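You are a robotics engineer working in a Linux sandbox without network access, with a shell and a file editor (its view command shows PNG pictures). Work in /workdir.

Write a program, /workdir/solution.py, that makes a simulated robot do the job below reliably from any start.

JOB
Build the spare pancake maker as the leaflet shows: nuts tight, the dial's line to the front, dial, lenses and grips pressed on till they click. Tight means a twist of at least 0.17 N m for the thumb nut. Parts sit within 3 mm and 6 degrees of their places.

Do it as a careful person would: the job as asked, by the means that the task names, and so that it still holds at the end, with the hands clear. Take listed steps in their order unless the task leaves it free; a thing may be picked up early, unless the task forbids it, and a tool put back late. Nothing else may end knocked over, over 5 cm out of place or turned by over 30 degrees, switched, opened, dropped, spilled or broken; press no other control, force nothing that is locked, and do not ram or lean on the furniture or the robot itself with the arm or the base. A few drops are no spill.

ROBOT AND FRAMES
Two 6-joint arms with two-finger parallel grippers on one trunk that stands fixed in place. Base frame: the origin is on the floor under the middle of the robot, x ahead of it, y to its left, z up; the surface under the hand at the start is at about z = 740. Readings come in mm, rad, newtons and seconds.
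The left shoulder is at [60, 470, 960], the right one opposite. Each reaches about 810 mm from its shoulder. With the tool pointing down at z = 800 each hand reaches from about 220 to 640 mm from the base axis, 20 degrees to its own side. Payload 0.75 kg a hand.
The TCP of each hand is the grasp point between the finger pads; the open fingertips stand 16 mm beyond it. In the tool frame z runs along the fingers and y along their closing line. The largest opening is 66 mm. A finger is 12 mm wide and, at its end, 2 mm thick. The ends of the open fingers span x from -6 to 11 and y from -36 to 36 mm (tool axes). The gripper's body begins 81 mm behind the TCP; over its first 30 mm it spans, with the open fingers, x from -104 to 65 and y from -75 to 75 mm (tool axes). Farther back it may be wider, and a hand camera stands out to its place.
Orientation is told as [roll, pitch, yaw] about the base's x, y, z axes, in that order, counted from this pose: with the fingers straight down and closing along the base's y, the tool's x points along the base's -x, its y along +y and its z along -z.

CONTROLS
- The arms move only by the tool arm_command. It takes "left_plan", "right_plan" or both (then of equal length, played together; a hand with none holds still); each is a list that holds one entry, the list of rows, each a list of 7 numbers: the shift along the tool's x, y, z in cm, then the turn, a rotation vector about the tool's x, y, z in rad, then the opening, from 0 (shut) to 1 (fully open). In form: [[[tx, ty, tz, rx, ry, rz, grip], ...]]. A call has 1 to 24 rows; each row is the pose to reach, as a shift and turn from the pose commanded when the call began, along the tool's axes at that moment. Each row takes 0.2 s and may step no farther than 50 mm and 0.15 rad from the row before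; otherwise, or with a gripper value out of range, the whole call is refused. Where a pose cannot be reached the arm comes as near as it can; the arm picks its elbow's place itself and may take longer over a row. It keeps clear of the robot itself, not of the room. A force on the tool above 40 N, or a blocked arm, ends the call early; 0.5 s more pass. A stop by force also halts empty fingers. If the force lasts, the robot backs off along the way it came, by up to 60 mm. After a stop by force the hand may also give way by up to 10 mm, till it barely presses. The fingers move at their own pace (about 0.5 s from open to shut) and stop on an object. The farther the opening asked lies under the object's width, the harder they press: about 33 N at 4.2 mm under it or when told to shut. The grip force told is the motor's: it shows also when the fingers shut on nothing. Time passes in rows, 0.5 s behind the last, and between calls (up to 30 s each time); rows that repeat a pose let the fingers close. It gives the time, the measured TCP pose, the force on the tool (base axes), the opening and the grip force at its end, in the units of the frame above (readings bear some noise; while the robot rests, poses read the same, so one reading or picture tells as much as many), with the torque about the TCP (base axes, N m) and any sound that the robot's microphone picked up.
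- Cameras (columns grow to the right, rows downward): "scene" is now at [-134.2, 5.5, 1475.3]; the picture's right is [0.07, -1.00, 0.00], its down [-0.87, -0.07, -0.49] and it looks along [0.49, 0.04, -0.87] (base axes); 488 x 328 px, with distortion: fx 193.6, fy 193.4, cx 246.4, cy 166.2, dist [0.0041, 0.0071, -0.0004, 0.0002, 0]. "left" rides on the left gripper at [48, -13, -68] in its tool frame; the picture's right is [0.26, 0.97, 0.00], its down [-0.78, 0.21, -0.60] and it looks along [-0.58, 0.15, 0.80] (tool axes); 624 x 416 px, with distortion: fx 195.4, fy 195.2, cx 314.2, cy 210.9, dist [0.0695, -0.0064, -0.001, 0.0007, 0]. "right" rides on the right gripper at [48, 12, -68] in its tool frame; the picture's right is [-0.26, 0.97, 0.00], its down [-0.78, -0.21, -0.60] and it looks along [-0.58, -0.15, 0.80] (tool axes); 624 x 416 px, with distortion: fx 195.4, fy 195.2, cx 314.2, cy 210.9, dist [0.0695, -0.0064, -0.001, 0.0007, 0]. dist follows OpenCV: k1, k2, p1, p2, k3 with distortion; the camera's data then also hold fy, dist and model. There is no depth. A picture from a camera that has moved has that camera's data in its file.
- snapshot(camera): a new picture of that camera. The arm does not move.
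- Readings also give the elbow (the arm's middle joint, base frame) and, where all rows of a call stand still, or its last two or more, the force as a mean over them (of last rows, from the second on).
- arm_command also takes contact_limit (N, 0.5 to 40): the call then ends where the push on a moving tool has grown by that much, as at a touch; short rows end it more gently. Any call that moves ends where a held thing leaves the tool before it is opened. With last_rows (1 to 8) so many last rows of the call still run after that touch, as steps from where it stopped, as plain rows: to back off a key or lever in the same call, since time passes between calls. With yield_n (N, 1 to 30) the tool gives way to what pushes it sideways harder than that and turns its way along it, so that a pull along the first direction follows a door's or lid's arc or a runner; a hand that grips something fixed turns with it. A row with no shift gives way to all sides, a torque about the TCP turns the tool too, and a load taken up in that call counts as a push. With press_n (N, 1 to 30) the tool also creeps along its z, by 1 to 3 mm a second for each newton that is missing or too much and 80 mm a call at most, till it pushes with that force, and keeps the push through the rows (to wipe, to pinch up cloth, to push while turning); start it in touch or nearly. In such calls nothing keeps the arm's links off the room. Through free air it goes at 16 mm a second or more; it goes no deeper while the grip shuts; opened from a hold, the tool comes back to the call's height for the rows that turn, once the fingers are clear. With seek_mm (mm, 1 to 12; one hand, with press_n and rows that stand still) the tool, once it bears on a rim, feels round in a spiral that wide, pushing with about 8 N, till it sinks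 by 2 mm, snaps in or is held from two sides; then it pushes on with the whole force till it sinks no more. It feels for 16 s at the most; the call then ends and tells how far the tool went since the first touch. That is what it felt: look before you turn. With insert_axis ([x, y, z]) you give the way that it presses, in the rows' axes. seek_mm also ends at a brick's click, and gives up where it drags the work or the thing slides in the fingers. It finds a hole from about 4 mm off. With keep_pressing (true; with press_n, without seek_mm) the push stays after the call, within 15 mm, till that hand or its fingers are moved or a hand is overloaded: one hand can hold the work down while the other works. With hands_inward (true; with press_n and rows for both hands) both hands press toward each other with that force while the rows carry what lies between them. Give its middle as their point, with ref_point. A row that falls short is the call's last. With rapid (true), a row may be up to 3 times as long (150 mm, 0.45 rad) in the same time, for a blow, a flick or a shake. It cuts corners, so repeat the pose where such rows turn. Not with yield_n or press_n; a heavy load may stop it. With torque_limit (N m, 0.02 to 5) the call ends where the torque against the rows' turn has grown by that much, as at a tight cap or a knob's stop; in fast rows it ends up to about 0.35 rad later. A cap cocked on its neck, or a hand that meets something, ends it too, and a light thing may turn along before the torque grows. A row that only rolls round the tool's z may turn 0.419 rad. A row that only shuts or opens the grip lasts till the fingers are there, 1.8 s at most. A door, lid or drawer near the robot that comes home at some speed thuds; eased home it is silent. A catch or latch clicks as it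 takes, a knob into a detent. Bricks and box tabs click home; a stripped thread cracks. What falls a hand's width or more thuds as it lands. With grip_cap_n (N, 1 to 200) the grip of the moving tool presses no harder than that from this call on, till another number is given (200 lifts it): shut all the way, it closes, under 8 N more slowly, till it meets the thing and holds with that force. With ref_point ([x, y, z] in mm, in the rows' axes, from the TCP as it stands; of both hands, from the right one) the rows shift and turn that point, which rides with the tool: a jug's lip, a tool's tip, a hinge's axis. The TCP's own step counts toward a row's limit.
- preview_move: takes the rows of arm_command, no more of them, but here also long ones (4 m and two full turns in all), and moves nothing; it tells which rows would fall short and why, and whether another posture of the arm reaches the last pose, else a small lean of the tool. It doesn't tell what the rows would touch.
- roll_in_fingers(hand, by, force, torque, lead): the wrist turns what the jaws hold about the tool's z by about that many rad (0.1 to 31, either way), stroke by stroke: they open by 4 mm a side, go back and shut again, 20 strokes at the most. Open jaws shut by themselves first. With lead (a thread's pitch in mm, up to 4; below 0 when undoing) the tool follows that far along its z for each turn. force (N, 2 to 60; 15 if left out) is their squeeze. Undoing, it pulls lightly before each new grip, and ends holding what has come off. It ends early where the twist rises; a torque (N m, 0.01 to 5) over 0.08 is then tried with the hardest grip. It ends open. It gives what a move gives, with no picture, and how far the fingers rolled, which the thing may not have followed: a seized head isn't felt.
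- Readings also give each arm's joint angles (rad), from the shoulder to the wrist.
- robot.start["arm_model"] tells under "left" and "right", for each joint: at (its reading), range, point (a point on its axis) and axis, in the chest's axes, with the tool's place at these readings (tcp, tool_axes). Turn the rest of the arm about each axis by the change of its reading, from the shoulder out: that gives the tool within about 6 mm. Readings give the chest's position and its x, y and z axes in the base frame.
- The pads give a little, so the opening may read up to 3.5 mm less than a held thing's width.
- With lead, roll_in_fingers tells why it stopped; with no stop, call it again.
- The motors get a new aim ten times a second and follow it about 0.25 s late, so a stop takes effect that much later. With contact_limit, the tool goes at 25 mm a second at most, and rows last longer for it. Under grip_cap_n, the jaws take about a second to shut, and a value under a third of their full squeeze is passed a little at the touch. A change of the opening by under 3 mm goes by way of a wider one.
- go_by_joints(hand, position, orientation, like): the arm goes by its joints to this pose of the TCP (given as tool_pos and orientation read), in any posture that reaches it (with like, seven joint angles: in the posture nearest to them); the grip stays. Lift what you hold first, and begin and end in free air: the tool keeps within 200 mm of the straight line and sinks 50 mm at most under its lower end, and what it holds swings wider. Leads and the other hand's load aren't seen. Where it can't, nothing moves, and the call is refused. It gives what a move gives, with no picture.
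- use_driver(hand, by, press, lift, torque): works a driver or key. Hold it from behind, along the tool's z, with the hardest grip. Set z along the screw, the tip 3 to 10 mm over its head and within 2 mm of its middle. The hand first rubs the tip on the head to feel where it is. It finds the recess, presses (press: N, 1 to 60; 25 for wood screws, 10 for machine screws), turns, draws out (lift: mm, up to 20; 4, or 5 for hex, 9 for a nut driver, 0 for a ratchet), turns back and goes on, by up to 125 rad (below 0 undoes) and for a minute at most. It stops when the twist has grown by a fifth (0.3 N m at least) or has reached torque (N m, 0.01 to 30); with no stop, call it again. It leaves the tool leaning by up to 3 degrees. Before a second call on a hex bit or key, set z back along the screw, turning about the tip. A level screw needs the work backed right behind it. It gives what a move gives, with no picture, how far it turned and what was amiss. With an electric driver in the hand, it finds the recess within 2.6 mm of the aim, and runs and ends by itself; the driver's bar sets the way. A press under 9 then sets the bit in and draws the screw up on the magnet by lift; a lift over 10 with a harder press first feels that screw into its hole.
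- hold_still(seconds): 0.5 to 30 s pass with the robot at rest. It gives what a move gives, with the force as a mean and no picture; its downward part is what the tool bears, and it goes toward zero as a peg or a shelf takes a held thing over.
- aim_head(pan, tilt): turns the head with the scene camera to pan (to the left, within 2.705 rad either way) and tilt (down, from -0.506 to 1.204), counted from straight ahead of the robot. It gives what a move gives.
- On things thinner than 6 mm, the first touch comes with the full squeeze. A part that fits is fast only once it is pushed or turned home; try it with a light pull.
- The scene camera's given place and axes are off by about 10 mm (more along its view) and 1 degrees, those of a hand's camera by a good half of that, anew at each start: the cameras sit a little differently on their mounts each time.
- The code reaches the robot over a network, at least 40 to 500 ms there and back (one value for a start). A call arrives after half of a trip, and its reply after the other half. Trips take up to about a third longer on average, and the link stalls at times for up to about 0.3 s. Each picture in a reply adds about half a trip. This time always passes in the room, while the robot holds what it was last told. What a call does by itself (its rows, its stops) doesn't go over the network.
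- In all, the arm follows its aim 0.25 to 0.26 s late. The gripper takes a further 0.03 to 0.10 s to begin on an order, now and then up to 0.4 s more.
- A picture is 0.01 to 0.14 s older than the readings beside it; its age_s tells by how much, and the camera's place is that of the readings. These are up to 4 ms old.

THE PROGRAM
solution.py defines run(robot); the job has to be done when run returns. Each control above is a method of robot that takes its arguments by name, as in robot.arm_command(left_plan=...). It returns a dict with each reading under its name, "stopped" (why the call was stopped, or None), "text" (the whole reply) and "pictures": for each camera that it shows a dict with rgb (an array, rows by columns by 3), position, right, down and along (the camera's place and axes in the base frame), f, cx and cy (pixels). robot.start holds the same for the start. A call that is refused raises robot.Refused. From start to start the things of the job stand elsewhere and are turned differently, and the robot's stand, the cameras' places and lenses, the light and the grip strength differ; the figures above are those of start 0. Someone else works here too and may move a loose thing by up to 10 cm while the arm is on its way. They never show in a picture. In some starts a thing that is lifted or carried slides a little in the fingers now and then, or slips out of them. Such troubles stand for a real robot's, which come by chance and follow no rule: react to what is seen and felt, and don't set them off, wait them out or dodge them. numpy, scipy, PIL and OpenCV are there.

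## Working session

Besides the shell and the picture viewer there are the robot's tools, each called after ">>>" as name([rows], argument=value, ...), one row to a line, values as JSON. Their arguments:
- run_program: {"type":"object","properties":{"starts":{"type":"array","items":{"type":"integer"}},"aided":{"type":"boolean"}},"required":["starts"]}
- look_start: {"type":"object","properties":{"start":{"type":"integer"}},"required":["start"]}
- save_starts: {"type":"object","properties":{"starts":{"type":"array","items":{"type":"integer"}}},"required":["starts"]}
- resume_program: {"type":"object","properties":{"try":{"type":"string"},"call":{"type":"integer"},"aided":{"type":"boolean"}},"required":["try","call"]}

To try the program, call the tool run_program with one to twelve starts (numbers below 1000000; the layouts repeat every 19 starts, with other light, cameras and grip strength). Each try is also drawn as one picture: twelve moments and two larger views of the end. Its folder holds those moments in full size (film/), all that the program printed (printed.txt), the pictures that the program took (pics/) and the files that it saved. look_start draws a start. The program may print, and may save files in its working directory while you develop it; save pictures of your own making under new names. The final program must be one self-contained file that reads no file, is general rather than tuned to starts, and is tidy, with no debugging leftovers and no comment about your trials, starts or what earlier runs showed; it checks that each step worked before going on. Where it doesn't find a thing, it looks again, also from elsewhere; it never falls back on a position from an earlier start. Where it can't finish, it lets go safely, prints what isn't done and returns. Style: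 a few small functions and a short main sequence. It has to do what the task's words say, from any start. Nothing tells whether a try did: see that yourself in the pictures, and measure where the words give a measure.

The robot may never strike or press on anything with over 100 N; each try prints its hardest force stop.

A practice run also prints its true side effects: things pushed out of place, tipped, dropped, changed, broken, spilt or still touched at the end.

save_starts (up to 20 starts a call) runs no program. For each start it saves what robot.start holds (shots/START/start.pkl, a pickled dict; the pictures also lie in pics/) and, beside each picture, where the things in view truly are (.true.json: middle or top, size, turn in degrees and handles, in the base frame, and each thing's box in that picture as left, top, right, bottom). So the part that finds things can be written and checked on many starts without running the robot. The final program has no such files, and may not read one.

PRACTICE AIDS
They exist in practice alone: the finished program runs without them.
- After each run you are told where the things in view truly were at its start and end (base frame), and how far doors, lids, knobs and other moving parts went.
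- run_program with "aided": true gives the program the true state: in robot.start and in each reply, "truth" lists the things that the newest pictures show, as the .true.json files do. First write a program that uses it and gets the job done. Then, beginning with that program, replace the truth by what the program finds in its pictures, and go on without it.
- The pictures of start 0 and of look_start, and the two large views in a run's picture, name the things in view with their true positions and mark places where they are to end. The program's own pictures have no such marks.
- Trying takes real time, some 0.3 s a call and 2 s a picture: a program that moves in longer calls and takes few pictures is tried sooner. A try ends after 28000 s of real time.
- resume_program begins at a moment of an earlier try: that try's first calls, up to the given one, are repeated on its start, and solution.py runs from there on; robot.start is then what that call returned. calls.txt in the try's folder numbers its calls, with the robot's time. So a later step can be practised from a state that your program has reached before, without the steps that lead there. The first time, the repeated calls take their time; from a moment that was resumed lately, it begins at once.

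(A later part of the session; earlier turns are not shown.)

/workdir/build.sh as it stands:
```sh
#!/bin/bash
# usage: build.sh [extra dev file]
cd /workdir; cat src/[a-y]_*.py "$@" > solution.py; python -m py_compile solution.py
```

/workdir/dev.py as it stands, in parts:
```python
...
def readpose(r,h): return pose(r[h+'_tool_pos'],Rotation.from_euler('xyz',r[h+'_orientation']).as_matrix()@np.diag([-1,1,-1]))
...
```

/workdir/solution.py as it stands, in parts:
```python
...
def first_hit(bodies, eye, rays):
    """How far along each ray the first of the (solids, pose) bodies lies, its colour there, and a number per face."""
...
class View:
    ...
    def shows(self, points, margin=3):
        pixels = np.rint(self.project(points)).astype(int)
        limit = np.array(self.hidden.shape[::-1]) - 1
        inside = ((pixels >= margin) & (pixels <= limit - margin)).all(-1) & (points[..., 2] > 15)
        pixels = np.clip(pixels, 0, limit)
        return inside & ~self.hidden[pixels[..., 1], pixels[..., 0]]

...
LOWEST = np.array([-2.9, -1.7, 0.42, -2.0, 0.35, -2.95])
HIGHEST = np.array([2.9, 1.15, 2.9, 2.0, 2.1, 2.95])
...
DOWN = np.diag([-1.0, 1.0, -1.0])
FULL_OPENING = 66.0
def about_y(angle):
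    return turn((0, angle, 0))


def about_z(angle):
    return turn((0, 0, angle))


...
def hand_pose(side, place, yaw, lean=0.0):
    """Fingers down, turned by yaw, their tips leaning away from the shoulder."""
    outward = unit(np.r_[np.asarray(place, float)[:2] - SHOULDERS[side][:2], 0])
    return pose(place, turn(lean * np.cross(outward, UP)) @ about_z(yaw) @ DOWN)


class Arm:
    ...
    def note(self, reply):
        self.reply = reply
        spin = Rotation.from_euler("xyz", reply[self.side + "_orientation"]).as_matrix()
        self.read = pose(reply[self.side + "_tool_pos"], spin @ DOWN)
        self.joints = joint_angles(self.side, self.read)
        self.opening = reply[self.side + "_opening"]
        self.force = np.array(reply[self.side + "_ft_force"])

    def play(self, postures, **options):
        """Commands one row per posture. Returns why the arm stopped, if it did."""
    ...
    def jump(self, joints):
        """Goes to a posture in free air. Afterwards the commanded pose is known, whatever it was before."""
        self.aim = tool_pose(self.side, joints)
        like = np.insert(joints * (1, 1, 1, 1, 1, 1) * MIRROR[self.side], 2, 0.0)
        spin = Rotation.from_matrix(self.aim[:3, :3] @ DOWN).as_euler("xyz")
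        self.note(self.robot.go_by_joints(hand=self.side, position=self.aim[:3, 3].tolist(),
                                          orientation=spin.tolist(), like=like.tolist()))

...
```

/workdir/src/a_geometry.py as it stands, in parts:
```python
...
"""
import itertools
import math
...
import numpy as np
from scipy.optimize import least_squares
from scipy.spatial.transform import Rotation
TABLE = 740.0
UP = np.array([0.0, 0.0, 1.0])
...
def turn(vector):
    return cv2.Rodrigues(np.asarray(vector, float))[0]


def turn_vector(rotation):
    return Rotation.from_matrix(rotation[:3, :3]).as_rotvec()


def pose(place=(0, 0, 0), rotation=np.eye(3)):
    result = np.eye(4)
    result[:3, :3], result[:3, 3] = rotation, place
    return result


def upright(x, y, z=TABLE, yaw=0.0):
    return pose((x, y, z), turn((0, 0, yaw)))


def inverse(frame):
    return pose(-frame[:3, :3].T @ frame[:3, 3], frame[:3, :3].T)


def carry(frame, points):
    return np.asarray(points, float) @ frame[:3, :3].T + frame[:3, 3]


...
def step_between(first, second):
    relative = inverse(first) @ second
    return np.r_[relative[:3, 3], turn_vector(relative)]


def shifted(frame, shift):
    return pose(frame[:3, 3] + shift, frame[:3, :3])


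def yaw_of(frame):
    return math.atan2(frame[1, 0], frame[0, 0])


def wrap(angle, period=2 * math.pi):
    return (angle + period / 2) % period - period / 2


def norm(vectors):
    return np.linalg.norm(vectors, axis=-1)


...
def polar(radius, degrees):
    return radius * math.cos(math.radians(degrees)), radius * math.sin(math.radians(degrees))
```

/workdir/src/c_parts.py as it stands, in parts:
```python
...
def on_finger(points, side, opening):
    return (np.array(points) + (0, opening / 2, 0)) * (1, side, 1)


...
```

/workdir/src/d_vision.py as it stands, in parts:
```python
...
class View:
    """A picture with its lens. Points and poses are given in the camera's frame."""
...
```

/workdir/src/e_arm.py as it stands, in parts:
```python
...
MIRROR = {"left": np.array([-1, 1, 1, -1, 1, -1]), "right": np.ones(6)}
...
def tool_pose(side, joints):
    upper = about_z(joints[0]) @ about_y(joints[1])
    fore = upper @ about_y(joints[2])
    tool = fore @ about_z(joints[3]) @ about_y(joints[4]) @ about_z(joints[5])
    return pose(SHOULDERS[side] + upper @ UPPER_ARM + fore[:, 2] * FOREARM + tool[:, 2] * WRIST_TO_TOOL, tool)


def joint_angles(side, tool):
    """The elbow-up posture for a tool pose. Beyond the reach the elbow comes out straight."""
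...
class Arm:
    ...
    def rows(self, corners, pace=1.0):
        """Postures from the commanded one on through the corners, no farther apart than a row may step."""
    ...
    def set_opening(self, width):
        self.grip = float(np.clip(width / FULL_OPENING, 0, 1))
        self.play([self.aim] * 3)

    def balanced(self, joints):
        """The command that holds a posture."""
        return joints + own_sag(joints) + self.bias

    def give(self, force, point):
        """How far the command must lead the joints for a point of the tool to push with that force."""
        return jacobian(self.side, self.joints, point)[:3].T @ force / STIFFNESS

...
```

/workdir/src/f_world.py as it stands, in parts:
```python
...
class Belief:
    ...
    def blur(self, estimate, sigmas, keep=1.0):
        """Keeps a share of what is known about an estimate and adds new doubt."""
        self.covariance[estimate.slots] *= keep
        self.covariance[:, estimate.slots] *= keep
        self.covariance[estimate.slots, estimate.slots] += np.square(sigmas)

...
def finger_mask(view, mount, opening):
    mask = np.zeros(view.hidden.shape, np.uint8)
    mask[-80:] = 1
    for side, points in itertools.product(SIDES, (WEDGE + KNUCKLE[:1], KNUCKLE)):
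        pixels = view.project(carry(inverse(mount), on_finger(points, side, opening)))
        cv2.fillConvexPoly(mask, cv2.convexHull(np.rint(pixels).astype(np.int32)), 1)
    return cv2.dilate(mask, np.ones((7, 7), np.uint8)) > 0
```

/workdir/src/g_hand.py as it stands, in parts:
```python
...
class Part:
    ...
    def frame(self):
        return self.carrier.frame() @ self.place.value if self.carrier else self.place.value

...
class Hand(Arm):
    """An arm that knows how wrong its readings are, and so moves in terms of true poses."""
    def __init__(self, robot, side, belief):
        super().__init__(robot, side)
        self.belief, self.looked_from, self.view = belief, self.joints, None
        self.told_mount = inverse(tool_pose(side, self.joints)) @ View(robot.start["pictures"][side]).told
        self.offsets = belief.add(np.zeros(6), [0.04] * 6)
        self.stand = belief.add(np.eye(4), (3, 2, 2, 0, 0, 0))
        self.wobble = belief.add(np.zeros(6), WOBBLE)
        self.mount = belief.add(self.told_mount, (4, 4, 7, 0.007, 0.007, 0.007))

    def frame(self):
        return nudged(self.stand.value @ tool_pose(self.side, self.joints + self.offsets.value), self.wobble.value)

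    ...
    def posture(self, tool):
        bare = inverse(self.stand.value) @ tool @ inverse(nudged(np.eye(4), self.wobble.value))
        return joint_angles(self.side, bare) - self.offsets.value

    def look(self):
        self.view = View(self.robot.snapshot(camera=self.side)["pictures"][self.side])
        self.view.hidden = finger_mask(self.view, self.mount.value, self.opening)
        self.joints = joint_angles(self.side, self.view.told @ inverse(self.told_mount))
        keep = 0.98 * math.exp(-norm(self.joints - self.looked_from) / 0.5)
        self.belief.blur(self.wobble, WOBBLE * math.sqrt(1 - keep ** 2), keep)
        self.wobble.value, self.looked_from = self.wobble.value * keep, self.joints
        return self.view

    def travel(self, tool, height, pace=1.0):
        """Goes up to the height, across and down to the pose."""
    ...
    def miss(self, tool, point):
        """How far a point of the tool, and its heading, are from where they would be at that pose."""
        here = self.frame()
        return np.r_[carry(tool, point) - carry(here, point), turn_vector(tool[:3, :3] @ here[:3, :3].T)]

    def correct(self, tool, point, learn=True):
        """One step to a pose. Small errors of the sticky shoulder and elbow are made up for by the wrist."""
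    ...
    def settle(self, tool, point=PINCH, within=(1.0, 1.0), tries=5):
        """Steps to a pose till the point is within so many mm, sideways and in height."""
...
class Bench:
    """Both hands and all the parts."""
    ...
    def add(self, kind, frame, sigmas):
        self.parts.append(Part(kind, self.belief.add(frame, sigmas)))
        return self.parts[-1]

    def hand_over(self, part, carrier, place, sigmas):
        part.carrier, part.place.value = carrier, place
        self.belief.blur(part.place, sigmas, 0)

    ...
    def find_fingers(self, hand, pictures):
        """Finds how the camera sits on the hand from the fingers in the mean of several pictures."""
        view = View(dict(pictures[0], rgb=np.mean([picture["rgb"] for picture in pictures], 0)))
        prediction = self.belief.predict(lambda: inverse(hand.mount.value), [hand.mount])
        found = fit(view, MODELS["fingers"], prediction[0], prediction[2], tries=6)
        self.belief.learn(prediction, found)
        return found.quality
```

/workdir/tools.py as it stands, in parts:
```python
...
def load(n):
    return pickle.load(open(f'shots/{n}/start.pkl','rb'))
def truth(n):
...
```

```bash
cd /workdir; sed -i 's/^import itertools$/import functools\nimport itertools/; s/^from scipy.optimize import least_squares$/from scipy.spatial import cKDTree/' src/a_geometry.py
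cat > src/i_plan.py <<'E'

# ---------------------------------------------------------------- choosing grasps

@dataclass
class Hold:
    """How a kind of part is held: its width there, the height, and the spots as (x, y, degrees of the closing line)."""
    width: float
    height: float
    spots: list
    symmetry: int
    pitch: float = 0.5


ALL_ROUND = [(0, 0, degrees) for degrees in range(0, 180, 15)]
HOLDS = {
    "housing": Hold(28.8, 33, [(*at, 135) for at in STUDS], 1),
    "fuse": Hold(14, 13.5, [(0, 0, 0)], 2),
    "thermostat": Hold(34, 16, [(0, 0, 0)], 1),
    "cover": Hold(54, 24, [(30 * s, 0, 90) for s in SIDES], 1),
    "green lens": Hold(16, 10.5, ALL_ROUND, 24),
    "red lens": Hold(16, 10.5, ALL_ROUND, 24),
    "dial": Hold(28, 11, ALL_ROUND, 1),
    "shield": Hold(22, 14, ALL_ROUND, 3),
    "insulator": Hold(34, 11.5, ALL_ROUND, 24),
    "element": Hold(7.8, 4, [(*polar(58, degrees), degrees) for degrees in (5, 30, 150, 175)], 1),
    "plate": Hold(10.4, 13, [(*at, 0) for at in PEGS], 2),
    "nut": Hold(24, 13, ALL_ROUND, 24),
    "grip": Hold(26, 18, ALL_ROUND, 24),
}


@functools.cache
def relief(kind):
    """Points on a part as it looks from above."""
    eye = 1e5 * UP
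    spots = np.array([(x, y, 0) for x in np.arange(-130, 131, 2.0) for y in np.arange(-160, 131, 2.0)])
    depth = first_hit([(MODELS[kind], np.eye(4))], eye, spots - eye)[0]
    return eye + (spots - eye)[np.isfinite(depth)] * depth[np.isfinite(depth), None]


@functools.cache
def hand_points(opening):
    """Points on the outside of the fingers and under the gripper's body and camera."""
    finger = [(x + along * (16 - z) / 50, out * (2 + 0.36 * (16 - z)), z) for z in (16, 12, 8, 3, -3, -10, -20, -34, -50)
              for x, along, out in ((-5, -18, 0.3), (1, -2, 1), (7, 10, 1), (7, 10, 0))]
    body = [(x, y, -81) for x in np.linspace(-104, 65, 7) for y in np.linspace(-75, 75, 7)]
    camera = [(x, y, -62) for x in (45, 70) for y in (-30, 0, 30)]
    return np.vstack([on_finger(finger, side, opening) for side in SIDES] + [body, camera])


def obstacles(parts):
    return cKDTree(np.vstack([carry(part.frame(), relief(part.kind)) for part in parts]))


def grasps(kind):
    """The tool poses, in the part's frame, at which it can be held."""
    hold = HOLDS[kind]
    for (x, y, degrees), flip, pitch in itertools.product(hold.spots, (-90, 90), np.arange(-0.48, 0.5, 0.12)):
        if abs(pitch) < hold.pitch:
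            yield pose((x, y, hold.height), about_z(math.radians(degrees + flip)) @ about_y(pitch) @ DOWN) @ pose(-PINCH)


def awkwardness(hand, tool, opening, things):
    """The cost of working at a tool pose: near the joints' limits, close to other things, or leaning."""
    joints = hand.posture(tool)
    slack = np.minimum(joints - LOWEST, HIGHEST - joints)
    if slack.min() < 0.08:
        return math.inf
    points = carry(tool, hand_points(opening))
    gap = min(things.query(points, distance_upper_bound=12)[0].min(), 12, points[:, 2].min() - TABLE + 8)
    return (0.1 / slack).sum() + 4 / (gap + 0.1) + 3 * math.acos(min(-tool[2, 2], 1)) + 0.3 * abs(joints[3])


@dataclass
class Plan:
    cost: float
    hand: Hand
    grasp: np.ndarray
    goal: np.ndarray


def choose_grasp(bench, part, goals):
    """The best way to take a part from where it is to one of the goal poses."""
    hold, things = HOLDS[part.kind], obstacles([other for other in bench.parts if other is not part])
    goals = [goal @ upright(0, 0, 0, 2 * math.pi * k / hold.symmetry) for goal in goals for k in range(hold.symmetry)]
    best, known = Plan(math.inf, None, None, None), {}
    for hand, grasp in itertools.product(bench.hands, grasps(part.kind)):
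        first = awkwardness(hand, part.frame() @ grasp, min(hold.width + 14, FULL_OPENING), things)
        for goal in goals if first < best.cost else ():
            key = (hand.side, ((goal @ grasp).round(2) + 0.0).tobytes())
            if key not in known:
                known[key] = awkwardness(hand, goal @ grasp, hold.width + 4, things)
            if first + known[key] < best.cost:
                best = Plan(first + known[key], hand, grasp, goal)
    return best


def safe_height(bench, start, end, reach, skip=None):
    """The height of the highest thing within that reach of the way between two places."""
    points = np.vstack([carry(part.frame(), relief(part.kind)) for part in bench.parts if part is not skip])
    way = (end - start)[:2]
    share = np.clip((points[:, :2] - start[:2]) @ way / (way @ way + 1e-9), 0, 1)
    near = norm(points[:, :2] - start[:2] - share[:, None] * way) < reach + 0.15 * norm(way)
    return points[near, 2].max(initial=TABLE)
E
cat > x/lib.py <<'E'

import pickle, time
np.set_printoptions(suppress=True,linewidth=200,precision=1)
NAMES={'pancake maker housing':('housing',(0,32)),'thermostat':('thermostat',(0,-3.5)),'heat fuse':('fuse',(0,0)),'control cover':('cover',(0,0)),'heat shield':('shield',(0,0)),'insulator':('insulator',(0,0)),'heating element':('element',(0,12.5)),'hot plate':('plate',(0,0)),'heat dial':('dial',(0,0)),'red lens':('red lens',(0,0)),'green lens':('green lens',(0,0)),'thumb nut':('nut',(0,0)),'handle grip':('grip',(0,0))}
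def true_parts(truths):
    out=[]
    for t in truths:
        if t['name'] in NAMES:
            k,off=NAMES[t['name']]; F=upright(*t['centre'][:2],t['foot_top_z'][0],np.radians(t['yaw']))@upright(*off,0)
            if not any(k==a and norm(F[:3,3]-b[:3,3])<3 for a,b in out): out.append((k,F))
    return out
class Spy:
    def __init__(s,robot): s.r=robot; s.start=robot.start; s.Refused=robot.Refused; s.n=0; s.pics=0; s.truth=robot.start.get('truth'); s.t=0; s.log=[]; s.f=open('trace.txt','w')
    def say(s,*a): print(f'[{s.n} p{s.pics} {s.t:.0f}s]',*a,file=s.f,flush=True)
    def __getattr__(s,name):
        def call(**k):
            r=getattr(s.r,name)(**k); s.n+=1; s.t=r.get('t',s.t)
            if name=='snapshot': s.pics+=1; s.truth=r.get('truth'); s.pic=r['pictures'][k['camera']]
            odd=[l for l in r['text'].split('\n') if not l.startswith(('left_','right_','t:','chest','head','left joints','right joints'))]
            if odd and name!='snapshot': s.say('  <',name,odd)
            return r
        return call
def instrument(spy):
    see=Bench.see
    def see2(b,hand,part,*a,**k):
        ok=see(b,hand,part,*a,**k); _,p,f=b.last; d=step_between(p[0],f.frame)
        spy.say('  see',part.kind,ok,f'q={f.quality:.2f} n={f.edges}',d[:3],np.degrees(d[3:]))
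        spy.log.append(dict(tag='see',pic=spy.pics,h=hand.side,kind=part.kind,frame=f.frame,pred=p[0],spread=p[2],q=f.quality,mount=hand.mount.value,opening=hand.opening,others=[(o.kind,inverse(hand.camera())@o.frame()) for o in b.parts if o is not part]))
        return ok
    Bench.see=see2
    look=Hand.look
    def look2(h):
        v=look(h); spy.log.append(dict(tag='pic',pic=spy.pics,data=spy.pic)); return v
    Hand.look=look2
    step=Arm.step
    def step2(a,goal,moving,*r,**k):
        q=a.joints.copy(); bias=a.bias.copy(); step(a,goal,moving,*r,**k)
        spy.log.append(dict(tag='step',h=a.side,q=q,goal=goal,moving=moving,after=a.joints.copy(),bias=bias,n=spy.n))
    Arm.step=step2
    cor=Hand.correct
    def cor2(h,tool,point,*r,**k):
        m=h.miss(tool,point); cor(h,tool,point,*r,**k); n=h.miss(tool,point); spy.say('    step',m[:3],'->',n[:3],np.degrees(n[3:]))
    Hand.correct=cor2
def setup(robot):
    spy=Spy(robot); instrument(spy); b=Bench(spy)
    for k,F in true_parts(robot.start['truth']): b.add(k,F,(1.5,1.5,0.2,0.002,0.002,0.02))
    for h in b.hands:
        s=1 if h.side=='left' else -1
        h.jump(h.posture(hand_pose(h.side,(350,s*420,960),0)))
    return spy,b
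def calibrate(spy,b,h):
    s=1 if h.side=='left' else -1; pics=[]; views=[]
    for p,yaw in (((330,250,960),0),((470,100,930),-1.2),((520,330,900),-2.4),((350,300,900),0.9)):
        T=hand_pose(h.side,(p[0],s*p[1],p[2]),s*yaw); h.travel(T,0); h.play([h.aim]*2); h.look(); pics.append(spy.pic); views.append((h.view,h.joints))
    spy.say('fingers',b.find_fingers(h,pics)); q=h.joints
    order=['housing','plate','cover','shield','insulator','thermostat','dial','fuse']
    for v,j in views:
        h.view,h.joints=v,j; v.hidden=finger_mask(v,h.mount.value,65.9); b.belief.blur(h.wobble,WOBBLE,0); h.wobble.value=np.zeros(6)
        for k in order:
            for p in b.parts:
                if p.kind==k and (v.shows((inverse(h.camera())@p.frame())[:3,3],10) or k=='housing'): b.see(h,p,6 if k=='housing' else 3)
    spy.say('offsets',np.degrees(h.offsets.value),h.stand.value[:3,3])
def rel_truth(spy,kind):
    T=true_parts(spy.truth); H=[F for k,F in T if k=='housing']
    return [((inverse(H[0])@F)[:3,3],round(math.degrees(yaw_of(inverse(H[0])@F))),[t['tilt'] for t in spy.truth if NAMES.get(t['name'],('',))[0]==kind]) for k,F in T if k==kind] if H else None
E
cat > x/e1.py <<'E'

def pick(spy,b,part,plan):
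    h=plan.hand; hold=HOLDS[part.kind]; top=relief(part.kind)[:,2].max()
    G=lambda up:shifted(part.frame()@plan.grasp,UP*up)
    h.grip=min(hold.width+22,66)/66
    h.travel(G(top+35),TABLE+120); h.play([h.aim]); h.look(); b.see(h,part)
    h.settle(G(top-hold.height+14),within=(2,3)); h.look(); b.see(h,part)
    h.settle(G(0),within=(1,1)); h.look(); b.see(h,part); h.settle(G(0),within=(1,1))
    place=inverse(h.frame())@part.frame(); h.set_opening(0); h.play([h.aim]*2)
    spy.say('opening',h.opening,h.reply[h.side+'_grip_force'])
    centre=carry(place,carry(plan.grasp,PINCH)); place=shifted(place,(0,-centre[1],0))
    b.hand_over(part,h,place,(0.8,0.8,0.8,0.02,0.02,0.03))
    h.travel(shifted(h.frame(),UP*45),0,0.5); h.play([h.aim]); h.look(); b.see(h,part)
def insert(spy,b,part,plan,parent,seat,entry,force,mode):
    h=plan.hand; housing=[p for p in b.parts if p.kind=='housing'][0]
    seat=min((seat@upright(0,0,0,2*math.pi*k/HOLDS[part.kind].symmetry) for k in range(HOLDS[part.kind].symmetry)),key=lambda s:abs(wrap(yaw_of(parent.frame()@s)-yaw_of(plan.goal))))
    G=lambda up:shifted(parent.frame()@seat@inverse(part.place.value),UP*up)
    P=lambda:part.place.value[:3,3]
    def observe():
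        h.look(); b.belief.blur(part.place,(.1,.1,.1,.003,.003,.003)); b.see(h,housing); b.see(h,part)
        if parent is not housing: b.see(h,parent)
        spy.say('off',step_between(parent.frame()@seat,part.frame())*(1,1,1,57,57,57),rel_truth(spy,part.kind))
    h.travel(G(entry+30),TABLE+75+(h.frame()-part.frame())[2,3],0.7); h.play([h.aim]); observe()
    h.settle(G(entry+8),P(),(1.5,2)); observe()
    h.settle(G(entry+2),P(),(0.3,0.8)); observe()
    h.settle(G(entry+1.5),P(),(0.25,1.0),3)
    for attempt in range(4):
        h.correct(G(entry-3),P(),False); z=-h.miss(G(0),P())[2]; spy.say('height',z,'entry',entry)
        if z<entry-1.5: break
        observe()
        if mode==1:
            r=spy.arm_command(**{h.side+'_plan':[[[0,0,0,0,0,0,0]]*3]},press_n=10,seek_mm=3,insert_axis=(h.frame()[:3,:3].T@-UP).tolist()); h.note(r); h.aim=h.joints; observe(); break
        h.settle(G(entry+1.5),P(),(0.25,0.8)); observe(); h.settle(G(entry+1.5),P(),(0.25,1.0),3)
    while -h.miss(G(0),P())[2]>2:
        z=-h.miss(G(0),P())[2]; h.correct(G(max(z-4,-1)),P(),False)
        if -h.miss(G(0),P())[2]>z-1: break
    observe(); rest=h.aim
    for f in force:
        h.play(h.rows([h.balanced(h.joints)+h.give(-UP*f,P())],0.3)+[h.balanced(h.joints)+h.give(-UP*f,P())]*2); spy.say('press',f,h.miss(G(0),P())[:3],h.reply[h.side+'_ft_force'])
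    h.play(h.rows([h.balanced(h.joints)],0.5)); observe()
    b.hand_over(part,parent,seat,(.4,.4,1,.01,.01,.02))
    h.set_opening(HOLDS[part.kind].width+8)
    h.travel(shifted(h.frame(),UP*40),0,0.4); h.play([h.aim]); h.look(); b.see(h,housing); b.see(h,part)
    spy.say('final',part.place.value[:3,3],rel_truth(spy,part.kind)); print(part.kind,part.place.value[:3,3],rel_truth(spy,part.kind))
def run(robot):
    spy,b=setup(robot); h=b.hands[0]
    try:
        calibrate(spy,b,h); one=lambda k:[p for p in b.parts if p.kind==k][0]
        for kind,parent,seat,entry,force in (('fuse','housing',upright(-34.1,PANEL,11.6),4.7,(8,15)),('thermostat','housing',upright(0,PANEL,11.6),4.7,(8,15)),('cover','housing',upright(0,PANEL,11.6),16,(8,15)),('green lens','cover',upright(36,0,26),10,(8,14,20,26)),('red lens','cover',upright(-36,0,26),10,(8,14,20,26)),('dial','thermostat',upright(0,0,27),13,(8,14,20,26))):
            part=one(kind); t=time.time(); hands=b.hands; b.hands=hands[:1]; plan=choose_grasp(b,part,[one(parent).frame()@seat]); b.hands=hands
            spy.say('=====',kind,plan.cost,time.time()-t)
            if plan.hand is None: continue
            spy.say('grasp',plan.grasp[:3,3],np.degrees(turn_vector(plan.goal@plan.grasp@pose((0,0,0),DOWN))))
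            pick(spy,b,part,plan); insert(spy,b,part,plan,one(parent),seat,entry,force,0)
        h.travel(hand_pose('left',(350,420,960),0),900)
    finally: pickle.dump(spy.log,open('log.pkl','wb'))
E
./build.sh x/lib.py x/e1.py; export OMP_NUM_THREADS=1; python - <<'E'
import pickle,time
exec(open('/workdir/solution.py').read())
class R: start=pickle.load(open('/workdir/shots/0/start.pkl','rb'))
from tools import truth
b=Bench(R)
for k,F in true_parts(truth(0)): b.add(k,F,(1.5,1.5,0.2,0.002,0.002,0.02))
one=lambda k:[p for p in b.parts if p.kind==k][0]
for kind,seat in (('fuse',upright(-34.1,PANEL,11.6)),('cover',upright(0,PANEL,11.6)),('green lens',upright(36,PANEL,37.6)),('dial',upright(0,PANEL,37.6))):
    t=time.time(); p=choose_grasp(b,one(kind),[one('housing').frame()@seat]); print(kind,p.cost,p.hand.side,p.hand.posture(p.goal@p.grasp),time.time()-t)
print(step_between(pose((47.5,-12.7,-68),turn((-0.5437,-0.4185,1.2655))),b.hands[0].told_mount)*(1,1,1,57,57,57))
E
```

```text
fuse 4.970665044716715 left [-1.   1.   0.8  0.1  1.2 -1.2] 0.23555374145507812
cover 5.641368568306053 left [-0.9  0.9  1.1 -0.1  1.   0.6] 0.022112131118774414
green lens 5.17569170275757 left [-1.   1.   0.8  0.1  1.  -0.1] 0.06047177314758301
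dial 5.827549085951498 left [-0.9  1.   0.8 -0.3  1.2 -2. ] 0.0433349609375
[ 1.1  0.  -0.9 -0.   0.   0. ]
```

```bash
cd /workdir; export OMP_NUM_THREADS=1; python - <<'E'
from dev import *
for n in range(0,19,3):
    s=load(n); print(n,*[ (inverse(readpose(s,h))@View(s['pictures'][h]).told)[:3,3] for h in('left','right')], turn_vector(inverse(readpose(s,'left'))@View(s['pictures']['left']).told)*100)
for n in (0,3):
    L=pickle.load(open(f'runs/009_start{n}/log.pkl','rb'))
    print(np.array([(inverse(readpose(e['read'],'left'))@View(e['pic']).told)[:3,3] for e in L if e['h']=='left'][:10]).T)
E
```

```text
0 [ 48.31 -11.79 -68.77] [ 47.42  14.19 -67.28] [-54.45 -41.89 126.53]
3 [ 48.21 -13.43 -68.69] [ 48.78  12.59 -67.45] [-54.27 -41.69 126.73]
6 [ 46.71 -12.02 -68.57] [ 46.26  12.41 -67.36] [-54.47 -41.88 126.3 ]
9 [ 46.6  -11.99 -68.75] [ 46.24  12.15 -67.09] [-54.4  -41.62 126.25]
12 [ 48.36 -12.88 -68.72] [ 48.18  12.86 -67.49] [-54.41 -41.89 126.39]
15 [ 46.86 -11.54 -68.65] [ 46.14  12.61 -67.1 ] [-54.21 -41.84 126.52]
18 [ 47.22 -13.18 -68.4 ] [ 47.96  11.61 -67.42] [-54.26 -41.99 126.66]
[[ 48.51  48.61  48.54  48.43  48.26  48.29  47.39  47.3   46.96  48.63]
 [-11.84 -11.74 -11.74 -11.52 -11.81 -13.71 -13.9  -13.43 -11.52 -12.09]
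 [-68.92 -68.82 -68.87 -68.65 -68.69 -68.75 -68.58 -69.06 -69.   -69.03]]
[[ 47.97  48.23  48.23  48.26  48.51  46.4   46.28  46.7   48.55  47.73]
 [-13.08 -13.15 -13.39 -13.34 -13.4  -13.41 -12.7  -12.07 -12.14 -13.91]
 [-68.61 -68.59 -69.01 -68.77 -68.62 -68.47 -68.79 -68.53 -68.82 -68.51]]
```

```bash
cd /workdir; export OMP_NUM_THREADS=1; python - <<'E'
from dev import *
M=pose((47.5,-12.7,-68.7),turn((-0.5437,-0.4185,1.2655)))
Q=2*np.pi/4096
A=[];B=[];C=[]
for n in range(12):
    L=pickle.load(open(f'runs/009_start{n}/log.pkl','rb'))
    for e in L:
        if e['h']=='left' and e['tag']=='view':
            A.append(joint_angles('left',readpose(e['read'],'left'))); B.append(joint_angles('left',View(e['pic']).told@inverse(M))); C.append(np.delete(e['read']['left_joint angles'],2)*MIRROR['left'])
A,B,C=map(np.array,(A,B,C))
for X in(A,B,C): print(np.abs(np.exp(2j*np.pi*X/Q).mean(0)))
print('tool-cam',(A-B).mean(0)*1e3,(A-B).std(0)*1e3); print('tool-joint',(A-C).mean(0)*1e3,(A-C).std(0)*1e3); print('cam-joint',(B-C).mean(0)*1e3,(B-C).std(0)*1e3)
D=np.array([step_between(tool_pose('left',a),tool_pose('left',b))*(1,1,1,1e3,1e3,1e3) for a,b in zip(A,B)]); print(D.std(0))
W=np.array([tool_pose('left',b)[:3,3]-tool_pose('left',a)[:3,3] for a,b in zip(A,B)]); print(W[:15].T, W[15:30].T, sep='\n')
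E
```

```text
[0.04 0.12 0.06 0.15 0.06 0.05]
[0.05 0.03 0.03 0.05 0.02 0.1 ]
[0.12 0.07 0.04 0.07 0.07 0.11]
tool-cam [-1.08 -0.91  0.61  0.22  0.07 -0.42] [1.68 3.8  5.93 1.31 3.2  2.34]
tool-joint [-0.09 -1.54  2.07 -0.06 -0.68 -0.65] [0.66 0.98 1.38 1.25 1.41 1.25]
cam-joint [ 0.99 -0.63  1.46 -0.27 -0.75 -0.23] [1.71 3.79 5.83 1.5  3.24 2.18]
[0.85 0.73 0.56 1.07 0.94 1.38]
[[-0.64 -0.9  -0.91 -0.39 -0.78 -0.72 -0.57 -0.86 -1.04 -0.67 -0.95 -0.91 -0.86 -0.85 -0.55]
 [ 0.84  0.92  0.93  0.84  0.89  1.13  0.67  0.75  1.06  1.01  0.57  1.01  1.03  0.89  1.03]
 [ 0.06  0.04 -0.19  0.08  0.29  0.07 -0.06  0.03 -0.02 -0.    0.15  0.01  0.04 -0.13 -0.05]]
[[ 0.28  0.05  0.29  0.56  0.16  0.11  0.29  0.25  0.37 -0.04 -0.06  0.45  0.25  0.14  0.49]
 [ 1.13  1.21  1.09  1.1   1.52  1.08  1.6   1.25  1.16  1.25  1.12  1.41  1.32  1.37  1.36]
 [-0.02  0.29  0.11  0.48 -0.07 -0.07 -0.04  0.4   0.08 -0.32 -0.3   0.01 -0.13  0.31  0.3 ]]
```

```bash
cd /workdir; python - <<'E'
import re
s=open('src/g_hand.py').read()
s=s.replace("""        self.told_mount = inverse(tool_pose(side, self.joints)) @ View(robot.start["pictures"][side]).told
""","""        mount = inverse(tool_pose(side, self.joints)) @ View(robot.start["pictures"][side]).told
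""").replace("belief.add(self.told_mount,","belief.add(mount,").replace("""        self.joints = joint_angles(self.side, self.view.told @ inverse(self.told_mount))
""","")
open('src/g_hand.py','w').write(s)
s=open('x/lib.py').read()
s=s.replace("if name=='snapshot': s.pics+=1;","if name=='snapshot' and not s.pics: s.say(list(r),r['text'])\n            if name=='snapshot': s.pics+=1;")
open('x/lib.py','w').write(s)
E
./build.sh x/lib.py x/e1.py
```

```text
(no output)
```

>>> run_program(starts=[0], aided=true)

```text
start 0: the program ran to its end; ended at 313 s after 261 calls; force stops 0; side effects: none; picture: runs/011_start0/film.png
truly, at the start (base frame, mm): pancake maker housing middle [508.0, -20.0, 769.0], turned -80.0 degrees; thermostat middle [377.0, 190.0, 760.0], turned -145.0 degrees; heat fuse middle [557.0, 317.0, 748.0], turned -18.0 degrees; control cover middle [313.0, 360.0, 758.0], turned 109.0 degrees; heat shield middle [543.0, 201.0, 752.0], turned -102.0 degrees; insulator middle [464.0, -252.0, 753.0], turned 27.0 degrees; insulator middle [383.0, -213.0, 753.0], turned 105.0 degrees; insulator middle [309.0, -55.0, 753.0], turned 167.0 degrees; heating element middle [467.0, 440.0, 764.0], turned -107.0 degrees; hot plate middle [634.0, -365.0, 755.0], turned 96.0 degrees; heat dial middle [318.0, 266.0, 748.0], turned -73.0 degrees; red lens middle [422.0, 257.0, 748.0], turned -8.0 degrees; green lens middle [303.0, 167.0, 748.0], turned -110.0 degrees; thumb nut middle [322.0, 124.0, 747.0], turned 114.0 degrees; handle grip middle [404.0, -276.0, 757.0], turned -100.0 degrees; thumb nut middle [438.0, -196.0, 747.0], turned -64.0 degrees
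truly, at the end (base frame, mm): pancake maker housing middle [506.0, -18.0, 769.0], turned -82.0 degrees; thermostat middle [379.0, 190.0, 760.0], turned -146.0 degrees; control cover middle [412.0, -30.0, 768.0], turned -82.0 degrees; heat shield middle [543.0, 201.0, 752.0], turned -102.0 degrees; insulator middle [464.0, -252.0, 753.0], turned 27.0 degrees; insulator middle [383.0, -213.0, 753.0], turned 105.0 degrees; insulator middle [309.0, -55.0, 753.0], turned 167.0 degrees; heating element middle [467.0, 440.0, 764.0], turned -107.0 degrees; hot plate middle [634.0, -365.0, 755.0], turned 96.0 degrees; heat dial middle [377.0, 192.0, 777.0], turned -145.0 degrees; red lens middle [410.0, -15.0, 786.0], turned 15.0 degrees; green lens middle [417.0, -66.0, 786.0], turned 129.0 degrees; thumb nut middle [322.0, 124.0, 747.0], turned 114.0 degrees; handle grip middle [404.0, -276.0, 757.0], turned -100.0 degrees; thumb nut middle [438.0, -196.0, 747.0], turned -64.0 degrees; handle grip middle [280.0, -243.0, 757.0], turned -63.0 degrees
fuse [ -34.5 -126.3   10.9] [(array([ -35.9, -126.2,   10. ]), 0, [0])]
cover [  -0.  -126.4   11.9] [(array([   0.3, -126.2,   10. ]), 0, [0])]
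green lens [35.5 -0.1 22.7] [(array([  35.1, -126.8,   38. ]), -149, [0])]
red lens [-36.   0.  26.] [(array([ -16.3, -126.6,   36. ]), 97, [90])]
dial [-0.2  0.7 28.1] [(array([-225.9, -130.5,   29. ]), -63, [0])]
```

```bash
cd /workdir; sed -n 1,3p runs/011_start0/trace.txt | cut -c1-300; grep -n "offsets\|fingers" runs/011_start0/trace.txt; awk '/=====/{c++} c==1||c==2' runs/011_start0/trace.txt | cut -c1-170 | sed 's/array//g; s/  */ /g'
```

```text
[5 p0 6s] ['stopped', 'text', 'taken', 'truth', 'pictures'] taken
[15 p4 20s] fingers 0.9527693901804704
[15 p4 20s]   see housing True q=0.70 n=864 [ 4.9 -0.4  2.8] [-1.6 -1.7  1.4]
2:[15 p4 20s] fingers 0.9527693901804704
23:[15 p4 20s] offsets [-0.5 -0.2 -0.6  2.5  1.  -0.3] [-0.8 -1.2 -3.6]
[15 p4 20s] ===== fuse 4.785510552760192 0.2440950870513916
[15 p4 20s] grasp [-0. -0.2 23.5] [ 0.6 -6.8 10. ]
[18 p5 25s] see fuse True q=0.55 n=112 [0.1 3.6 1.9] [0.3 0. 0.1]
[19 p5 27s] step [ 0.3 5.3 -39.7] -> [-0.9 0.5 1. ] [ 0.1 0.1 -0. ]
[20 p6 27s] see fuse False q=0.44 n=112 [0.2 0.5 0.9] [-0.1 0.1 0.1]
[21 p6 29s] step [ -1.1 0.2 -15.8] -> [ 1.3 -0.9 -0.7] [-0. -0.1 0.2]
[22 p6 30s] step [ 1.3 -0.9 -0.7] -> [-1.9 0.7 -2.5] [ 0.2 0.3 -0.1]
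[23 p6 32s] step [-1.9 0.7 -2.5] -> [0.6 0.2 1.3] [ 0.1 -0.5 -0.1]
[24 p6 33s] step [0.6 0.2 1.3] -> [ 0.7 -0.8 0.4] [-0.1 0. 0. ]
[25 p6 34s] step [ 0.7 -0.8 0.4] -> [ 0.1 -0.1 -0.2] [ 0.1 -0.1 -0. ]
[26 p7 34s] see fuse False q=0.38 n=112 [-0. 0.5 1.3] [-0.1 0. 0.1]
[28 p7 37s] opening 12.8 33.4
[31 p8 39s] see fuse False q=0.47 n=52 [0.3 1.6 1.2] [-1.3 -0. 0.8]
[34 p9 43s] see housing True q=0.65 n=1023 [-1.7 2.7 -2.7] [-0.2 0.2 -0. ]
[34 p9 43s] see fuse False q=0.44 n=52 [0.4 1.7 0.8] [-1.2 -0. 1.4]
[34 p9 43s] off [ 5.8 -0.5 47.2 0.9 -1.2 0.3] [(([ -28.3, -123.5, 57. ]), 0, [1])]
[35 p9 45s] step [ -0.5 5.8 -34.5] -> [ 1.4 -1.3 1.3] [-0.2 -0.3 -0.2]
[36 p9 46s] step [ 1.4 -1.3 1.3] -> [-0.7 0.7 -1.5] [ 0.1 0.3 -0. ]
[37 p10 46s] see housing True q=0.63 n=834 [-0.2 0.3 -0.4] [-0.1 -0.1 -0. ]
[37 p10 46s] see fuse False q=0.50 n=57 [-0.1 1.8 1.5] [-0.4 0.1 0.6]
[37 p10 46s] off [ 0.9 0.4 14.2 0.3 -0. 0. ] [(([ -33.2, -122.6, 24. ]), 0, [1])]
[38 p10 48s] step [-0.5 0.8 -7.5] -> [-1. 0.6 -3.3] [-0.1 0.4 0. ]
[39 p10 50s] step [-1. 0.6 -3.3] -> [0.9 0.3 1.2] [-0.1 0. -0. ]
[40 p10 51s] step [0.9 0.3 1.2] -> [ 1.1 -1. 0.4] [-0.3 0.1 0. ]
[41 p10 52s] step [ 1.1 -1. 0.4] -> [-0. -0.8 0.5] [-0.3 0.2 0. ]
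[42 p10 54s] step [-0. -0.8 0.5] -> [-0.5 1.3 0.4] [0.1 0.3 0. ]
[43 p11 54s] see housing True q=0.62 n=755 [-0.1 0.4 -0. ] [-0. -0. 0.]
[43 p11 54s] see fuse True q=0.50 n=55 [0. 2.1 1.3] [-0.5 0. 0.3]
[43 p11 54s] off [ 1.4 2.1 7.6 -0.1 -0.1 0.3] [(([ -33.2, -122.6, 16. ]), 0, [1])]
[44 p11 55s] step [-2.3 1. -1.4] -> [-0.8 -0. -0.4] [ 0.4 -0.1 -0. ]
[45 p11 57s] step [-0.8 -0. -0.4] -> [-0.1 1.3 0.6] [ 0.2 -0.8 0.1]
[46 p11 58s] step [-0.1 1.3 0.6] -> [ 1.1 -0.1 3.1] [ 0.4 -0.6 0.2]
[47 p11 60s] step [ 1.1 -0.1 -1.4] -> [-0.6 1.8 -4.1] [ 0.5 -0.1 -0.1]
[47 p11 60s] height 5.752177238423883 entry 4.7
[48 p12 60s] see housing True q=0.61 n=725 [-0.1 0.3 -0.3] [-0. -0. -0.]
[48 p12 60s] see fuse True q=0.54 n=55 [-0. 0.1 -0.1] [0.4 0. 0.1]
[48 p12 60s] off [ 1.9 0.2 5.9 0.2 -0.5 0.1] [(([ -32.6, -124.7, 14. ]), 0, [1])]
[49 p12 61s] step [-0.5 1.8 0.3] -> [-0.4 0.6 -2.2] [-0. 0.2 0.2]
[50 p12 63s] step [-0.4 0.6 -2.2] -> [-0.5 0. -3.6] [-0.1 0.2 -0.4]
[51 p12 64s] step [-0.5 0. -3.6] -> [-1.8 1.9 -4.7] [ 0.3 0.5 -0.1]
[52 p12 65s] step [-1.8 1.9 -4.7] -> [ 0.6 -0.5 0.2] [-0.2 0. 0.1]
[53 p12 67s] step [ 0.6 -0.5 0.2] -> [-0.2 0.8 0.4] [0.1 0.2 0.3]
[54 p13 67s] see housing True q=0.61 n=721 [-0.1 -0.2 -0.3] [-0. -0. -0.]
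[54 p13 67s] see fuse True q=0.53 n=52 [-0. 0.1 -0.1] [0.2 0.1 0.1]
[54 p13 67s] off [ 0.9 0.4 5.9 0.4 -0. -0.2] [(([ -33.6, -124.6, 14. ]), -1, [1])]
[55 p13 68s] step [-0.6 0.8 0.3] -> [-0.2 -0. -0. ] [-0.2 0.2 -0.3]
[56 p13 70s] step [-0.2 -0. -4.5] -> [ 0.4 1. -3.8] [-0.2 0.1 -0. ]
[56 p13 70s] height 5.505350221020649 entry 4.7
[57 p14 70s] see housing True q=0.62 n=702 [0.1 0. 0.2] [-0. -0.1 0. ]
[57 p14 70s] see fuse False q=0.50 n=52 [-0. 0.1 -0. ] [0.2 0.1 0.1]
[57 p14 70s] off [ 0.8 -0.5 5.2 0.2 0.2 0. ] [(([ -33.8, -125.6, 13. ]), 0, [1])]
[58 p14 71s] step [0.4 0.9 1. ] -> [0. 1. 0.9] [-0.1 0.4 0.1]
[59 p14 73s] step [0. 1. 0.9] -> [-1.4 -0.1 -2.9] [-0.5 0.5 -0. ]
[60 p14 74s] step [-1.4 -0.1 -2.9] -> [-1.7 3.7 -3. ] [ 0.4 0.6 -0. ]
[61 p14 75s] step [-1.7 3.7 -3. ] -> [-0.2 -0.2 -3.5] [-0.4 0.3 0. ]
[62 p14 77s] step [-0.2 -0.2 -3.5] -> [-0.2 0.2 0.2] [-0.4 0.3 0. ]
[63 p15 77s] see housing True q=0.61 n=723 [-0.1 0.1 -0.3] [-0. 0. -0.]
[63 p15 77s] see fuse True q=0.59 n=52 [ 0. 0.2 -0.2] [0.2 0. 0.1]
[63 p15 77s] off [0.3 0.2 6.1 0.6 0.3 0.1] [(([ -33.6, -124.6, 15. ]), 0, [1])]
[64 p15 78s] step [-0.3 0.3 0.1] -> [ 1.2 -0.2 -0.9] [-0.3 -0.2 -0.1]
[65 p15 80s] step [ 1.2 -0.2 -0.9] -> [-0.3 0.8 -0.8] [ 0.1 0.2 -0. ]
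[66 p15 81s] step [-0.3 0.8 -0.8] -> [ 0.4 -1.3 -0.6] [-0.5 -0. -0.1]
[67 p15 82s] step [ 0.4 -1.3 -5.1] -> [ 1.3 -0.3 -0.4] [-0. -0. 0.]
[67 p15 82s] height 2.059920776005015 entry 4.7
[68 p15 84s] step [ 1.3 -0.3 -3.1] -> [ 0.4 0.6 -3.6] [0.1 0.3 0.1]
[69 p16 84s] see housing True q=0.61 n=696 [-0.1 0.3 0.1] [ 0. -0. -0.]
[69 p16 84s] see fuse True q=0.61 n=43 [-0. 0.1 -0. ] [0.1 0. 0. ]
[69 p16 84s] off [ 0.5 -0.6 2.4 0.4 -0.1 -0.1] [(([ -33.8, -125.6, 11. ]), -1, [1])]
[70 p16 85s] press 8 [ 0.8 -0.2 -1.4] [6.2, -8.3, 5.3]
[71 p16 87s] press 15 [ 1.7 -0.5 -1. ] [0.9, -1.9, 9.8]
[73 p17 88s] see housing True q=0.62 n=671 [-0.2 -0.2 -0.3] [-0. -0. -0.]
[73 p17 88s] see fuse False q=0.41 n=41 [ 0. 0.1 -0.1] [0.1 0. 0. ]
[73 p17 88s] off [-0.6 -1.7 1.6 0.1 -0.5 0. ] [(([ -34.9, -126.4, 10. ]), 0, [1])]
[77 p18 91s] see housing True q=0.65 n=968 [-0.3 -0.1 -0.5] [-0.1 0. -0. ]
[77 p18 91s] see fuse True q=0.57 n=70 [-0.4 -0.3 -0.7] [ 0.2 -0.3 0.1]
[77 p18 91s] final [ -34.5 -126.3 10.9] [(([ -35.9, -126.2, 10. ]), 0, [0])]
[77 p18 91s] ===== thermostat inf 0.007063150405883789
```

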